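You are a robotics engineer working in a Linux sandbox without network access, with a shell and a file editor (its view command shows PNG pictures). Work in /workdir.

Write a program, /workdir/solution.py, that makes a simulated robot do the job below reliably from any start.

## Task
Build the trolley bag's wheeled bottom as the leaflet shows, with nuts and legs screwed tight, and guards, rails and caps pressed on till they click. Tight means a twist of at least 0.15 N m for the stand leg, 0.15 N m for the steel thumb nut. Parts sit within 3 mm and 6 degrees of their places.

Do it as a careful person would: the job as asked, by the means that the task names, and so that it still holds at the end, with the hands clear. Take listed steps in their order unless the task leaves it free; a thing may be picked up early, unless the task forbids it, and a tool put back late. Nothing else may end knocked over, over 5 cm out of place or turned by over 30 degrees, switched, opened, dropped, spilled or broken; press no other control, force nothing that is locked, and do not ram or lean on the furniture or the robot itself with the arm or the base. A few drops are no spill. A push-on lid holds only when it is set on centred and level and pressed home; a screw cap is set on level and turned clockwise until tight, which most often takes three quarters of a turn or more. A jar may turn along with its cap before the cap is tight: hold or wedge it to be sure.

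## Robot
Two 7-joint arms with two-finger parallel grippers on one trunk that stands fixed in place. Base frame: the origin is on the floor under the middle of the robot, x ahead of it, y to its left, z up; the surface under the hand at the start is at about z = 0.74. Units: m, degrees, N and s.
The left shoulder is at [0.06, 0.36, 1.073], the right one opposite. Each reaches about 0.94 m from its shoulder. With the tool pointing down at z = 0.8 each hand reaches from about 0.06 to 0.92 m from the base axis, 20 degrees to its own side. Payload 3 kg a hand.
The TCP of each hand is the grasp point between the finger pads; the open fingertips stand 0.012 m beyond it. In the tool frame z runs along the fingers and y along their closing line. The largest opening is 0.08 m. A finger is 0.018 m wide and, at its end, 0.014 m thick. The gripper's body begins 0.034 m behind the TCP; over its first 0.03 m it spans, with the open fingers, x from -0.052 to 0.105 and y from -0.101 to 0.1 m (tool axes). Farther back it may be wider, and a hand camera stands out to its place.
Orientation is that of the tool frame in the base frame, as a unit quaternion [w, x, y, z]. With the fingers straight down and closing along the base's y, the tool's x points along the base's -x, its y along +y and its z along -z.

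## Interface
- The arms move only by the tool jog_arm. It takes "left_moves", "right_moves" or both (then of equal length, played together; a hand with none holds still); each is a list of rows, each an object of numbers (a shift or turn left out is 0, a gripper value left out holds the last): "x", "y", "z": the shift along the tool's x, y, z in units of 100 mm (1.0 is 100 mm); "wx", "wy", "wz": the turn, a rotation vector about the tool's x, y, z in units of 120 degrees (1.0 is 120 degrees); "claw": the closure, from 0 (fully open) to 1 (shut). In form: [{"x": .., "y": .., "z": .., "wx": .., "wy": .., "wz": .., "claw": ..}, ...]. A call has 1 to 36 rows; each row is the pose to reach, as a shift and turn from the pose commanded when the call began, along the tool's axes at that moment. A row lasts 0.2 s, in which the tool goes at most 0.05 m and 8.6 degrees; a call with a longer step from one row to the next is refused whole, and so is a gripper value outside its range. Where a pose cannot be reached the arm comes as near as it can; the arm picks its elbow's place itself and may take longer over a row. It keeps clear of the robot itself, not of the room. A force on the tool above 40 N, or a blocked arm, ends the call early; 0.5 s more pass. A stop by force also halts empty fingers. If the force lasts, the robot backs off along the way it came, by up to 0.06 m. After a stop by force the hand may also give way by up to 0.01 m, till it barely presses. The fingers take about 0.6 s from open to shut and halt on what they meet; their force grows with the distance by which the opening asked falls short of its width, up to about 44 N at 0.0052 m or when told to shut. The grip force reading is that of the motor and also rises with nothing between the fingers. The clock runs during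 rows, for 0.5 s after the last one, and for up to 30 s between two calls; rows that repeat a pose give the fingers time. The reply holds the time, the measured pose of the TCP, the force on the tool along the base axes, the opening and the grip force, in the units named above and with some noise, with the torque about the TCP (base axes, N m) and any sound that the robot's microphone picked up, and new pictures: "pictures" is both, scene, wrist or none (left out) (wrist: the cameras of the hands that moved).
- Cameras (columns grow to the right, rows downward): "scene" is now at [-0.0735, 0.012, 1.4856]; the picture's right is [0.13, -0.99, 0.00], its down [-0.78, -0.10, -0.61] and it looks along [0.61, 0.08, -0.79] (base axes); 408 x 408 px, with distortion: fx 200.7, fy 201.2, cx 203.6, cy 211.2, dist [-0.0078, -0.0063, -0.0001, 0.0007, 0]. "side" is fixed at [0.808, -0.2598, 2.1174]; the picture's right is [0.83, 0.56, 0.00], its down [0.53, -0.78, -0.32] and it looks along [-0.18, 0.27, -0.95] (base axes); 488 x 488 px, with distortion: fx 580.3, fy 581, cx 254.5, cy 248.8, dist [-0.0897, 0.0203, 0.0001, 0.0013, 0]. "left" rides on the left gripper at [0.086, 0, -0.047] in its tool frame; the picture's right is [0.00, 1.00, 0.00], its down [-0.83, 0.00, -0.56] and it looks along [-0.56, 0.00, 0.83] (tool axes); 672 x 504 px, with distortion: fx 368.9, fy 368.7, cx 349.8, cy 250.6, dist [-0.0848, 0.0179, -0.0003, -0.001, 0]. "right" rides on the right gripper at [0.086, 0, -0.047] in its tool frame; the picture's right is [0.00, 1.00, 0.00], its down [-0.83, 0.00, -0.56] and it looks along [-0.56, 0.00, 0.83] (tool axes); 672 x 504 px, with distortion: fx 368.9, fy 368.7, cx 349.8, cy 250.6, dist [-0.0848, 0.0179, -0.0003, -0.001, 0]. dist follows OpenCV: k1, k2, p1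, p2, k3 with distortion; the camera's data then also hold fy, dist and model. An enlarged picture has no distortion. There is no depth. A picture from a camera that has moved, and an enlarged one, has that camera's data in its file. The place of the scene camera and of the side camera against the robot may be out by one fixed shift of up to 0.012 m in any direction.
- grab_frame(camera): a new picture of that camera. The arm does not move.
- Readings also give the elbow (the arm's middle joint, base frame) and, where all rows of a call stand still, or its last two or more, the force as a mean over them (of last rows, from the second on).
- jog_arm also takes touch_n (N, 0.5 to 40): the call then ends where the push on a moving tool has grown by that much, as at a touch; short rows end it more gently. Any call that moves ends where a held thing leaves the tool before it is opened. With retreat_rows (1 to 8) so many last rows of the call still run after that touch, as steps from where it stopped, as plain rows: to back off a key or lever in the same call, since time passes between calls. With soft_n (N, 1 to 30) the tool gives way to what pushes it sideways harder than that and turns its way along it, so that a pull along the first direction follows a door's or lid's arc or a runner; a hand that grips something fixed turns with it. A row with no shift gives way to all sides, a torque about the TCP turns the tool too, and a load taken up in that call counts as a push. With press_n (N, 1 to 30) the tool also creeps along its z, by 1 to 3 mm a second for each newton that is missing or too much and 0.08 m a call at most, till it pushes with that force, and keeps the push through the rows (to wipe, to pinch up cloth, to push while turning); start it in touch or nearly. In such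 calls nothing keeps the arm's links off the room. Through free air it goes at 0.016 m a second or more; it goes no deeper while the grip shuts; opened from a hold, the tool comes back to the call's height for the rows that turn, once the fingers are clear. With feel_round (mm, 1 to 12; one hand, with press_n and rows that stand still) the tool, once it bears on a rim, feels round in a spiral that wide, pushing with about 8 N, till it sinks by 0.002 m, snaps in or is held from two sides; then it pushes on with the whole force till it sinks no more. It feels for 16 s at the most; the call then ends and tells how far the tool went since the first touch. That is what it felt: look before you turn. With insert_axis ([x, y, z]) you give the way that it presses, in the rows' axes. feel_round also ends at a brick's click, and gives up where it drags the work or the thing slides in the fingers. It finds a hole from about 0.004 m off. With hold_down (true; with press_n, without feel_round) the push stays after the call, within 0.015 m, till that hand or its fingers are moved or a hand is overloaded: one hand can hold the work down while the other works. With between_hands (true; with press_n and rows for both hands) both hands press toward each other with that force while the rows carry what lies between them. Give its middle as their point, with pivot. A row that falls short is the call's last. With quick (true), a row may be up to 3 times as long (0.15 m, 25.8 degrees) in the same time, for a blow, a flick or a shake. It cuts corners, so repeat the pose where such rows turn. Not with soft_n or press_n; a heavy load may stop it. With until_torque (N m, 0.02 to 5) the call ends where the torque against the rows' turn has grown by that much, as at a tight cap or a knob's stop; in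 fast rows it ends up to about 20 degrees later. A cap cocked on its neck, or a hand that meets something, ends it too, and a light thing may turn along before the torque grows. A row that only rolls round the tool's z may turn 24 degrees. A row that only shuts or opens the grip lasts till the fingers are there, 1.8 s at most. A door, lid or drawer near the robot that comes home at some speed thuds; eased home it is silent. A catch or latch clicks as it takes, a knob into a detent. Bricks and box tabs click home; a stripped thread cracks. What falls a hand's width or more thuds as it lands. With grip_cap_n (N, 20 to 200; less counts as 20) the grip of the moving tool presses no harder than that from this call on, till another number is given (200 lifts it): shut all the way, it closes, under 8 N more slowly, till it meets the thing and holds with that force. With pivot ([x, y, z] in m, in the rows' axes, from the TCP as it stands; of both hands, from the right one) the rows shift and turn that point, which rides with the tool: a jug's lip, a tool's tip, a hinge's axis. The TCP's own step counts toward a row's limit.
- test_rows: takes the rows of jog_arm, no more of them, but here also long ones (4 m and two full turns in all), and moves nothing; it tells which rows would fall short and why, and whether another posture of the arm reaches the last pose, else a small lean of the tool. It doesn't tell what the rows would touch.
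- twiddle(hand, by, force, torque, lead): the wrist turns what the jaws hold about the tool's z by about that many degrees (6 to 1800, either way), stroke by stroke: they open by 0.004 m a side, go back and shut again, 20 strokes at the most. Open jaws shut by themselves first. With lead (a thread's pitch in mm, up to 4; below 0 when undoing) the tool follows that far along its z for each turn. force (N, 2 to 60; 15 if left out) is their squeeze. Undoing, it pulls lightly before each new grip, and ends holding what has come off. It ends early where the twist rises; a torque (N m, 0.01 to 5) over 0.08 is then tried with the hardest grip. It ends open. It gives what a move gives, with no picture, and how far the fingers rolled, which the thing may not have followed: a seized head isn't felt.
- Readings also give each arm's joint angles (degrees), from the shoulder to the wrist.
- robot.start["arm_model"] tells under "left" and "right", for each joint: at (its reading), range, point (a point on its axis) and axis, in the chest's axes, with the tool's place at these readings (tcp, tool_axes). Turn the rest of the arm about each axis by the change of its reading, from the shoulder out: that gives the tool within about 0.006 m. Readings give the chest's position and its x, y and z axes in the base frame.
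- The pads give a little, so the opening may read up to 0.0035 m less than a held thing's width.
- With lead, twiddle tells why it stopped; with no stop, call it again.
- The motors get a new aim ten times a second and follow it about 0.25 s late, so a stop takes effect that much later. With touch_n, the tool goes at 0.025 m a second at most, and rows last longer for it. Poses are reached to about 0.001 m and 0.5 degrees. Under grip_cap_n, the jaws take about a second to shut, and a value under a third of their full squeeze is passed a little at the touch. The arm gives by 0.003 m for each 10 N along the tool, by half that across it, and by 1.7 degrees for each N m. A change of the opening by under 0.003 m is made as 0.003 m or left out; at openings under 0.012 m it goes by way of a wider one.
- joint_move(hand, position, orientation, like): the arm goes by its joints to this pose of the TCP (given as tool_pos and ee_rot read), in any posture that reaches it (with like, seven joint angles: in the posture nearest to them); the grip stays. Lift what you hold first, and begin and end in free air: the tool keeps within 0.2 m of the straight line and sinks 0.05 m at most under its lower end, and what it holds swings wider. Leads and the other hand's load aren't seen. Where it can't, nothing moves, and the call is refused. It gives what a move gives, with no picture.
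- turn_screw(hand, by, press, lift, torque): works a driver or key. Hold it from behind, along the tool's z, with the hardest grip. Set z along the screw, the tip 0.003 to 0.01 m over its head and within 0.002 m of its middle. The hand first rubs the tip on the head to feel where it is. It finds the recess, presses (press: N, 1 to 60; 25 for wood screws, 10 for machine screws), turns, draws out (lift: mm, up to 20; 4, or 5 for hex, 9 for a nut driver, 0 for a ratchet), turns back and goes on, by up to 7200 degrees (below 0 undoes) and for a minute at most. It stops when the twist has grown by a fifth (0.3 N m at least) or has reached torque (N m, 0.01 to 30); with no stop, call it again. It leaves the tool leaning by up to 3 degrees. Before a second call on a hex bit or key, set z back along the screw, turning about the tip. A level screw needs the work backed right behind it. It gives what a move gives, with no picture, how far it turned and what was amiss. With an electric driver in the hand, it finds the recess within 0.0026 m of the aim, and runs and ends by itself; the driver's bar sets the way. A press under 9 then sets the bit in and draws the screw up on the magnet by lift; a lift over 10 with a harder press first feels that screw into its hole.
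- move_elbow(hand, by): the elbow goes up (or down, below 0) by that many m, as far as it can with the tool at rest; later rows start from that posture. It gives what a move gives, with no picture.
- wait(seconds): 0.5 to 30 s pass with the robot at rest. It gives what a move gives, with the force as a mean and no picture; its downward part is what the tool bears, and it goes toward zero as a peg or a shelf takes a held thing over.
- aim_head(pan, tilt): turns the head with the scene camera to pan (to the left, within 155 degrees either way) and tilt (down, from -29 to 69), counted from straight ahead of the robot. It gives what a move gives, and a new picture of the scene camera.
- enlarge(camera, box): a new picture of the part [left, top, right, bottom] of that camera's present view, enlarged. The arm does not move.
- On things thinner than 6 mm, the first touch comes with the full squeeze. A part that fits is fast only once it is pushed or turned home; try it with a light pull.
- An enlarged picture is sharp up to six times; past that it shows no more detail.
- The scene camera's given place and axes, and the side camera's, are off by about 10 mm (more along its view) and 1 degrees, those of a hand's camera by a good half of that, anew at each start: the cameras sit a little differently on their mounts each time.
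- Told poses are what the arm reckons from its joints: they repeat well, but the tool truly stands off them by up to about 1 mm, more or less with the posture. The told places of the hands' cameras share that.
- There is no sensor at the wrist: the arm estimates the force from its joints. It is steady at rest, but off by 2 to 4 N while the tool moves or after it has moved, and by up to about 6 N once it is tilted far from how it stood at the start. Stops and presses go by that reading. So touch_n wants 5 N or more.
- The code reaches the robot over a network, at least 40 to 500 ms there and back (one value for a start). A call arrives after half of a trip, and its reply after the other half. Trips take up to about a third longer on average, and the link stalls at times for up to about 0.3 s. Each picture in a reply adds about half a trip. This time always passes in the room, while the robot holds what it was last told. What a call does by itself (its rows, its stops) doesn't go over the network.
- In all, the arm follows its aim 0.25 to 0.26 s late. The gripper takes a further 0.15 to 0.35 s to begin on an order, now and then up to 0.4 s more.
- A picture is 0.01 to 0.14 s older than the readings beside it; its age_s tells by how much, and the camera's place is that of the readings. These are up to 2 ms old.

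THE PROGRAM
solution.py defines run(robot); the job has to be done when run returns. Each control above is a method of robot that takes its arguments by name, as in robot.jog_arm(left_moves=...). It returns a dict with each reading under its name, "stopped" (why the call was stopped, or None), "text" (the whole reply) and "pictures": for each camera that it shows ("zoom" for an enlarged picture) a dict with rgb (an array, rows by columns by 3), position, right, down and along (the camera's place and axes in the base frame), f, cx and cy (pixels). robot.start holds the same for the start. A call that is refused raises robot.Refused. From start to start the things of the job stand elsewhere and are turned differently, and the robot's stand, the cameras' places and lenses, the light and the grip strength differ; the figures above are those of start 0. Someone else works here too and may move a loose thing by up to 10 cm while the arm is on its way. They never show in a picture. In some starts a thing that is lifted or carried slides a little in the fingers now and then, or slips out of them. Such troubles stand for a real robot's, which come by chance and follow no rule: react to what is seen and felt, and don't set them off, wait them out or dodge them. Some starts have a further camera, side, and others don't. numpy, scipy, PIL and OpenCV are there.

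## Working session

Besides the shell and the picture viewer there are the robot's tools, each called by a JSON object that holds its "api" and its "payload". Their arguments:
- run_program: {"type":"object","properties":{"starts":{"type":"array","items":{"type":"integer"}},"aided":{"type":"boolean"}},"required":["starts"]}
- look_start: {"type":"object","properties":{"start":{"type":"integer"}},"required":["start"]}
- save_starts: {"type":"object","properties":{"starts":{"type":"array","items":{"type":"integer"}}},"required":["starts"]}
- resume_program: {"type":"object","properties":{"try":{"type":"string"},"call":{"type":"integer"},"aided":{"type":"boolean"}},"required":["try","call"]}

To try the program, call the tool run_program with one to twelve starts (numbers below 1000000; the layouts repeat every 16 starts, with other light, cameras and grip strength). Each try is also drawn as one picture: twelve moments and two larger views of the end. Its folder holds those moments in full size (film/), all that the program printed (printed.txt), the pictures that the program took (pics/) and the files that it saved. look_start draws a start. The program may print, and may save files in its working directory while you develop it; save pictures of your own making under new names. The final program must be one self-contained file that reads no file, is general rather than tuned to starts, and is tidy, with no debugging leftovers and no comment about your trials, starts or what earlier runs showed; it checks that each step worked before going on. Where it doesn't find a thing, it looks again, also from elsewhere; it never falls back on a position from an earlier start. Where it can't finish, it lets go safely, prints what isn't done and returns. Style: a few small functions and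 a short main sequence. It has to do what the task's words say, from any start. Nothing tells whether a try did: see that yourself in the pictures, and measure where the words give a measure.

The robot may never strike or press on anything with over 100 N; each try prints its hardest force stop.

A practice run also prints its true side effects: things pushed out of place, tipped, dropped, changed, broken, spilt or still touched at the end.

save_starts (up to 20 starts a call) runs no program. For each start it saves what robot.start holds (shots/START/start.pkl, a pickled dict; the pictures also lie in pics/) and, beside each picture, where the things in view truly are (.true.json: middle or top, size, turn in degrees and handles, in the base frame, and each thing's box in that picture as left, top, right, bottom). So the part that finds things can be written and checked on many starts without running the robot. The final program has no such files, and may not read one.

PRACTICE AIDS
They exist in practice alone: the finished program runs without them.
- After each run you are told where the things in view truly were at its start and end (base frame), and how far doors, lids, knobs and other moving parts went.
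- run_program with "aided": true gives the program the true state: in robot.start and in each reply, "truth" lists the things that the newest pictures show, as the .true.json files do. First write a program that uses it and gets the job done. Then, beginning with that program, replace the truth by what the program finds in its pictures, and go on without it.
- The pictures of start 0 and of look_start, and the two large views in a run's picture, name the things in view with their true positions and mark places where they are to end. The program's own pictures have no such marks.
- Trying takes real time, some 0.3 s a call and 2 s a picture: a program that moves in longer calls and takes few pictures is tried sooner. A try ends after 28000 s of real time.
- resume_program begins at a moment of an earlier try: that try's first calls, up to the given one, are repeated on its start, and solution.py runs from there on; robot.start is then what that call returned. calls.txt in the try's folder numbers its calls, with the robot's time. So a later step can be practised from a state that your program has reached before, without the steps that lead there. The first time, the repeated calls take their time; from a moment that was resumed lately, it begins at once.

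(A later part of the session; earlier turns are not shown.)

```bash
cd /workdir; wc -l src/*.py; cat src/a_geometry.py src/b_parts.py
```

```text
  181 src/a_geometry.py
  173 src/b_parts.py
  622 src/c_vision.py
  187 src/d_motion.py
  159 src/e_plan.py
  584 src/f_job.py
   50 src/z_dev.py
 1956 total
"""Builds the wheeled bottom of a trolley bag with two arms.

Every part is a small model of convex solids. The hand cameras find a part by its colour and
outline and measure it by its edges; a planner picks the arm and grasp, and sets the part down
on the way where it has to be turned over or passed on. Lengths are in m unless marked as mm.
"""
from contextlib import suppress
from copy import copy
from dataclasses import dataclass, replace
from functools import cached_property, lru_cache
from itertools import product

import cv2
import numpy as np
from numpy.lib.stride_tricks import sliding_window_view
from numpy.linalg import inv, norm
from scipy.optimize import least_squares
from scipy.spatial import ConvexHull
from scipy.spatial.transform import Rotation

MM = 0.001
TABLE = 0.74


# ---------------------------------------------------------------- geometry

def shift(x=0.0, y=0.0, z=0.0):
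    T = np.eye(4)
    T[:3, 3] = x, y, z
    return T


def twist(v):
    """The pose given by a shift v[:3] and a rotation vector v[3:]."""
    T = shift(*v[:3])
    T[:3, :3] = cv2.Rodrigues(np.array(v[3:], float))[0]
    return T


def untwist(T):
    return np.r_[T[:3, 3], Rotation.from_matrix(T[:3, :3]).as_rotvec()]


def turn(axis, degrees):
    return twist(np.eye(6)[3 + "xyz".index(axis)] * np.radians(degrees))


def about(point, T):
    """The motion T, made about a point instead of the origin."""
    return shift(*point) @ T @ shift(*-np.asarray(point))


def apply(T, points):
    return np.asarray(points) @ T[:3, :3].T + T[:3, 3]


def angle(a, b):
    return np.degrees(np.arctan2(norm(np.cross(a, b), axis=-1), np.dot(a, b)))


def heading(T):
    """How far a pose is turned about the upright axis."""
    return np.degrees(np.arctan2(T[1, 0] - T[0, 1], T[0, 0] + T[1, 1]))


def unit(v):
    return v / norm(v, axis=-1, keepdims=True)


def toward(a, b):
    """The shortest turn from one direction to another."""
    return twist((0, 0, 0, *unit(np.cross(a, b) + 1e-12) * np.radians(angle(a, b))))


def ring(r, z, x=0, y=0, n=32):
    a = np.arange(n) * 2 * np.pi / n
    return np.c_[x + r * np.cos(a), y + r * np.sin(a), np.full(n, z)]


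def lathe(*profile, x=0, y=0, n=32):
    return np.vstack([ring(r, z, x, y, n) for r, z in profile])


def slab(length, width, r, z0, z1, x=0):
    """A plate with rounded corners."""
    a = np.radians(np.add.outer(np.arange(4) * 90, np.linspace(0, 90, 6))).ravel()
    u = x + np.repeat([1, -1, -1, 1], 6) * (length / 2 - r) + r * np.cos(a)
    v = np.repeat([1, 1, -1, -1], 6) * (width / 2 - r) + r * np.sin(a)
    return np.vstack([np.c_[u, v, np.full(24, z)] for z in (z0, z1)])


def prism(profile, y0, y1):
    return np.array([(x, y, z) for x, z in profile for y in (y0, y1)], float)


def box(x0, x1, y0, y1, z0, z1):
    return prism(product((x0, x1), (z0, z1)), y0, y1)


def cage(x0, x1, y0, y1, z0, z1, step):
    """Points on the face z1 of a box and on the edges that lead away from it."""
    axes = [np.linspace(a, b, int(np.ceil((b - a) / step)) + 1) for a, b in ((x0, x1), (y0, y1), (z0, z1))]
    x, y, z = np.array(list(product(*axes))).T
    return np.c_[x, y, z][(z == z1) | (np.isin(x, (x0, x1)) & np.isin(y, (y0, y1)))]


def pin(x, y, r, z0, z1):
    return lathe((r, z0), (r, z1 - 2), (r - 1, z1), x=x, y=y, n=16)


def paired(*solids):
    """The solids together with their copies half a turn about z."""
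    return [s * (k, k, 1) for s in solids for k in (1, -1)]


class Shape:
    """Convex solids and circles (x, y, z, radius, facing), all in mm, with points along their edges.

    Shiny solids take up room, but their outline is not relied on.
    """

    def __init__(self, solids, circles=(), shiny=(), step=2.5):
        hulls = [ConvexHull(np.asarray(s, float) * MM) for s in [*solids, *shiny]]
        self.solids = [h.points[h.vertices] for h in hulls]
        self.planes = [np.unique(h.equations.round(7), axis=0) for h in hulls]
        self.corners = np.vstack(self.solids)
        self.middle = (self.corners.min(0) + self.corners.max(0)) / 2
        rows = np.array([row for h in hulls[:len(solids)] for row in self.edge_points(h, step * MM)])
        rows = rows[~self.seams(rows[:, :3], rows[:, 6:9], rows[:, 9:])]
        rims = [np.r_[(p * r + (x, y, z)) * MM, np.cross((0, 0, 1), p) * r * MM * np.pi / 8, 0, 0, up, 0, 0, up]
                for x, y, z, r, up in circles for p in ring(1, 0, n=16)]
        self.points, self.spans, self.left, self.right = np.split(np.vstack([rows, *rims]), 4, axis=1)
        self.sharp = (np.sum(self.left * self.right, 1) < 0.8) | (np.arange(len(self.points)) >= len(rows))

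    @staticmethod
    def edge_points(hull, step):
        """Rows of a point, the piece of edge it stands for, and the normals of the two faces there."""
        for face, neighbours in enumerate(hull.neighbors):
            for k, other in enumerate(neighbours):
                left, right = hull.equations[[face, other], :3]
                if face < other and left @ right < 0.9999:
                    a, b = hull.points[np.delete(hull.simplices[face], k)]
                    n = max(1, round(norm(b - a) / step))
                    yield from (np.r_[a + (b - a) * (i + 0.5) / n, (b - a) / n, left, right] for i in range(n))

    def holds(self, points, depth=0):
        return np.any([(points @ p[:, :3].T + p[:, 3]).max(1) < -depth for p in self.planes], axis=0)

    def seams(self, points, left, right):
        """Which edge points lie where two solids join without a crease."""
        across = 0.3 * MM * (left - right)
        return (self.holds(points + across) | self.holds(points - across)) & ~self.holds(
            points + 0.3 * MM * (left + right))

    def hides(self, points, eye, grow=-0.1 * MM):
        hidden = np.zeros(len(points), bool)
        for p in self.planes:
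            near, far = points @ p[:, :3].T + p[:, 3] - grow, p[:, :3] @ eye + p[:, 3] - grow
            t = near / (near - far + 1e-12)
            hidden |= np.where(near > far, t, 0).max(1).clip(0) < np.where(near < far, t, 1).min(1).clip(None, 1)
        return hidden

    def visible(self, eye):
        """The indices of the outline and crease points that show from the eye."""
        sight = eye - self.points
        left, right = np.sum(sight * self.left, 1) > 0, np.sum(sight * self.right, 1) > 0
        i = np.flatnonzero((left != right) | (left & self.sharp))
        return i[~self.hides(self.points[i], eye)]


def joined(things):
    """One shape made of several (shape, pose); every other edge point of theirs is enough."""
    whole = copy(things[0][0])
    whole.solids = [apply(T, solid) for shape, T in things for solid in shape.solids]
    whole.planes = [planes @ inv(T) for shape, T in things for planes in shape.planes]
    rows = [np.c_[apply(T, s.points), 2 * s.spans @ T[:3, :3].T, s.left @ T[:3, :3].T, s.right @ T[:3, :3].T]
            for s, T in things]
    whole.points, whole.spans, whole.left, whole.right = np.split(np.vstack(rows)[::2], 4, axis=1)
    whole.sharp = np.concatenate([shape.sharp for shape, _ in things])[::2]
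    return whole


# ---------------------------------------------------------------- the kit (mm)

SIGNS = list(product((1, -1), repeat=2))
LEG_STUDS = [(-76, 108), (-76, -108)]
CRADLE_STUDS = [(x, y) for y in (108, -108) for x in (87, -13)]
HANDLE_PINS = [(-58, 54), (-58, -54)]
RAIL_PINS = [(x, y) for x in (80, 44) for y in (45, -45)]
BASE_HEIGHT, BOARD_HEIGHT = 27.7 * MM, 8 * MM

STUDS = [(x, y, 17.9) for x, y in LEG_STUDS] + [(x, y, 13.9) for x, y in CRADLE_STUDS]
BASE = Shape([np.vstack([slab(214.5 - 2 * d, 289.5 - 2 * d, 17.8 - d, -24.5, -z, x=1.8)
                         for d, z in ((0, 3.9), (0.52, 1.95), (1.95, 0.52), (3.9, 0))])]
             + [pin(x, y, 3.9, 0, 13) for x, y in HANDLE_PINS] + [pin(x, y, 2.9, 0, 11.5) for x, y in RAIL_PINS],
             [(x, y, z, 3, 1) for x, y, z in STUDS], [pin(x, y, 4, 0, z - 0.1) for x, y, z in STUDS], step=4)

HORN = [(4.6, 29.1), (19.8, 29.1), (17.5, 40.4), (7.1, 40.4), (4.6, 36.4)]
CRADLE = Shape([slab(128, 52, 10, 0, 5)] + paired(
    prism([(-26, 4), (26, 4), (19.8, 29.1), (-19.8, 29.1)], 12.5, 22.5), prism(HORN, 12.5, 22.5),
    prism(HORN, -22.5, -12.5), pin(-12.5, 18, 2.7, 40.4, 48.5)), [(x, 0, 5, 4.7, 1) for x in (50, -50)])
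NUT = Shape([lathe((11.8, 0), (12.4, 1), (12.4, 11.1), (11.8, 12.1))], [(0, 0, 12.1, 4.15, 1), (0, 0, 0, 4.15, -1)])
PLATE = Shape([slab(134, 58, 8, 0, 4)], [(45 * a, 18 * b, 4, 3.7, 1) for a, b in SIGNS])
RAIL = Shape([np.vstack([slab(123.5 - 2 * d, 14.8 - 2 * d, 5.7 - d, z, 13.7 - z) for d, z in ((0, 1.1), (0.3, 0.3), (1.1, 0))])],
             [(x, 0, 0, 3, -1) for x in (45, -45)])
HANDLE = Shape([box(-28, 28, -9.7, 9.7, 19.6, 27.2)] + paired(
    slab(26, 24, 5, 0, 4.3, x=54), prism([(28, 27.2), (25, 19.6), (42.4, 4.3), (35.4, 0.5)], -9.7, 9.7)),
    [(x, 0, 4.3, 4.7, 1) for x in (54, -54)])
CAP = Shape([lathe((9.4, 0), (9.4, 9.9), (7.1, 12.5))], [(0, 0, 0, 4, -1)])
COLLAR = Shape([lathe((18, 0), (18, 7.3), (16.5, 8.8))], [(0, 0, 8.8, 4.6, 1), (0, 0, 0, 4.6, -1)])
LEG = Shape([lathe((13.6, 0), (13.6, 44.5)), lathe((12.4, 44.5), (12.4, 49), (12, 50.5), (10.9, 51.6), (9.4, 52))],
            [(0, 0, 0, 4.3, -1)])
WHEEL = Shape([lathe(*[(r, k * z) for k in (1, -1) for r, z in ((27, 4.7), (25.9, 6.8), (23.2, 10.4))]),
               lathe((3.3, -22), (3.3, 22), n=16)], [(0, 0, 10.4 * k, 18, k) for k in (1, -1)])
GUARD = Shape(paired(slab(72, 52, 8, 0, 8.5).clip((-36, 12.5, 0)), box(28.3, 36, -12.5, 12.5, 0, 8.5)),
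              [(-12.5 * k, 18 * k, z, 3, up) for k in (1, -1) for z, up in ((8.5, 1), (0, -1))])


@dataclass
class Hold:
    """A way to grip a part, across its width unless turned."""
    width: float
    height: float  # of the contact
    over: float  # how far the fingertips reach past the contact
    lean: int = 40  # how far the hand may lean, about the fingers' closing line
    yaw: int = 0
    aside: float = 0  # how far off the part's middle it grips
    cost: float = 0
    rough: bool = False  # whether it only serves to lay the part down elsewhere
    side: int = 0  # how far round the part's length the hand stands from its top


@dataclass(eq=False)
class Kind:
    """A kind of part and how it is handled."""
    name: str
    shape: Shape
    colour: str
    rests: tuple  # the rolls about its x axis in which it can lie; it is mounted in the first
    holds: list
    lead: float  # how far above its seat it meets what guides it
    play: float = 2.5  # how far above its seat it may come to bear, once guided
    round: bool = False
    finish: str = ""
    drop: float = 0  # how far above its place it may be let go


def along(hold, fair, far):
    """A hold at a part's middle, and the same farther out."""
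    return [hold, replace(hold, aside=fair, cost=hold.cost + 8), replace(hold, aside=far, cost=hold.cost + 12, rough=True)]


def fallen(width, height, over, aside, side):
    """A hold by which a part that has fallen over is moved, or passed from hand to hand."""
    return Hold(width, height, over, 20, 0, aside, 8, True, side)


def lengthwise(length):
    """A hold by both ends, for a round part that lies on its side."""
    return Hold(length, length / 2, 4, 0, 90, 0, 8, True, 90)


KINDS = {k.name: k for k in (
    Kind("cradle", CRADLE, "grey", (0, 90, 180), [
        Hold(45, 25, 9), Hold(46.5, 25, 8, 120, 90, 17.5, 8, True), fallen(52, 2.5, 1.6, 48, 0),
        fallen(5, 2.5, -8, 50, 90), fallen(52, 2.5, 5, 48, 180)], 14),
    Kind("nut", NUT, "grey", (0, 90), [Hold(24.6, 6, 3, 180), Hold(24.6, 6, 3, 0, 0, 4, 8, True), lengthwise(12.1)], 9, 11, True, "screw"),
    Kind("kick plate", PLATE, "grey", (0,), along(Hold(58, 2, 5), 28, 50), 11.5, 8.5, drop=6),
    Kind("rail", RAIL, "grey", (0, 90, 180), [
        *along(Hold(14.7, 6.9, 5), 36, 52),
        *(fallen(width, 6.9, 5, x, side) for width, side in ((13.9, 90), (14.7, 180)) for x in (0, 25, 48))],
        7.5, 3, False, "click"),
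    Kind("handle", HANDLE, "teal", (0, 90), [Hold(19.4, 23.5, 9), fallen(19.4, 23.5, 9, 17, 0), fallen(4.3, 2.1, 4, 57, 90)], 13),
    Kind("cap", CAP, "red", (0, 90, 180), [Hold(18.8, 6, 4.5, 180), Hold(18.8, 6, 4.5, 0, 0, 4, 8), lengthwise(12.5)], 8.7, 3, True, "click"),
    Kind("collar", COLLAR, "red", (0, 90, 180), [Hold(35.4, 4.4, 3.4, 180)], 18, 2.5, True),
    Kind("leg", LEG, "grey", (0, 90, 180), [Hold(26.6, 36, 9, 180), lengthwise(52)], 9, 7.3, True, "screw"),
    Kind("wheel", WHEEL, "orange", (90, 30), [Hold(20.8, 21, 6), Hold(54, 0, 6, 130, 90, cost=3)], 17, 4.5, True, drop=2),
    Kind("guard", GUARD, "red", (0, 90, 180), [
        Hold(52, 4.3, 3.3, 180), Hold(72, 4.3, 3.3, 180, 90, cost=3), Hold(52, 4.3, 3.3, 180, 0, 22, 12, True),
        Hold(72, 4.3, 3.3, 180, 90, 17, 14, True)], 18, 3, False, "click"))}
DESK = Shape([box(0, 2000, -1000, 1000, 0, TABLE / MM)], step=999)
SHELL = Kind("base", BASE, "grey", (0,), [], 0)


@dataclass(eq=False)
class Part:
    kind: Kind
    pose: np.ndarray
    trust: float = 1.0
    fast: bool = False  # whether it has clicked home or been screwed tight

    @property
    def shape(self):
        return self.kind.shape

    @property
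    def middle(self):
        return apply(self.pose, self.shape.middle)


def tilt(kind, T):
    """How far a part is from standing as it does when mounted."""
    return angle((T @ turn("x", -kind.rests[0]))[:3, 2], (0, 0, 1))


def upturned(T):
    """A nut's pose, turned over."""
    return T @ about(NUT.middle, turn("x", 180))


def facing(kind, T, like):
    """A nut looks the same from both sides, so its pose is taken to be the one that faces most like another."""
    return upturned(T) if kind.shape is NUT and T[:3, 2] @ like[:3, 2] < 0 else T


def leaflet():
    """The parts in the order of the leaflet, each with its pose in the base's axes."""
    def at(name, spots, z, yaw=0):
        kind = KINDS[name]
        return [Part(kind, shift(x * MM, y * MM, z * MM) @ turn("z", yaw) @ turn("x", kind.rests[0])) for x, y in spots]

    cradles = [(37, 108), (37, -108)]
    return (at("cradle", cradles, 0) + at("nut", CRADLE_STUDS, 5) + at("kick plate", [(62, 0)], 0, 90)
            + at("rail", [(80, 0), (44, 0)], 4, 90) + at("handle", [(-58, 0)], 0, 90) + at("cap", HANDLE_PINS, 4.3)
            + at("collar", LEG_STUDS, 0) + at("leg", LEG_STUDS, 9.2) + at("wheel", cradles, 34.6)
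            + at("guard", cradles, 41.6))


# ---------------------------------------------------------------- the hand (mm, tool axes)

def fingers(opening, spare=0):
    """The shape of the two fingers at an opening given in m."""
    y, w = opening / MM / 2, 9.5 + spare
    tip = box(-w, w, y - spare, y + 14 + spare, -9, 12 + spare)
    shank = np.vstack([box(-w, w, y + 8, y + 14 + spare, -9, 8), box(-w - 2, w + 2, y + 10, y + 27 + spare, -36, -29)])
    return Shape(paired(tip, shank), step=99)


@lru_cache(maxsize=None)
def hand_points(width):
    """Points on the hand's underside and edges, with its fingers opened to pass a thing of this width in mm."""
    y = min(width / 2 + 3.5, 40)
    finger = [cage(-9, 9, y, y + 14, -9, 12, 2.5), cage(-10, 10, y + 8, y + 19, -19, -9, 5),
              cage(-11, 11, y + 10, y + 26, -34, -19, 6)]
    body = [cage(-23, 23, -103, 103, -110, -33.5, 8), cage(-54, -22, -19, 19, -84, -41, 9),
            cage(78, 108, -24, 24, -85, -49, 9), cage(-48, 48, -48, 48, -160, -110, 25),
            cage(-60, 60, -60, 60, -280, -160, 40)]
    return (np.vstack(paired(*finger) + body) * MM).astype(np.float32)


PADS = Shape([box(-9.35, 8.15, 40.3 * k, 49.85 * k, -4.7, 10.65) for k in (1, -1)], step=1)
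DOWN = turn("y", 180)
CAMERA = shift(0.086, 0, -0.047) @ turn("y", -34.22) @ turn("z", 90)
```

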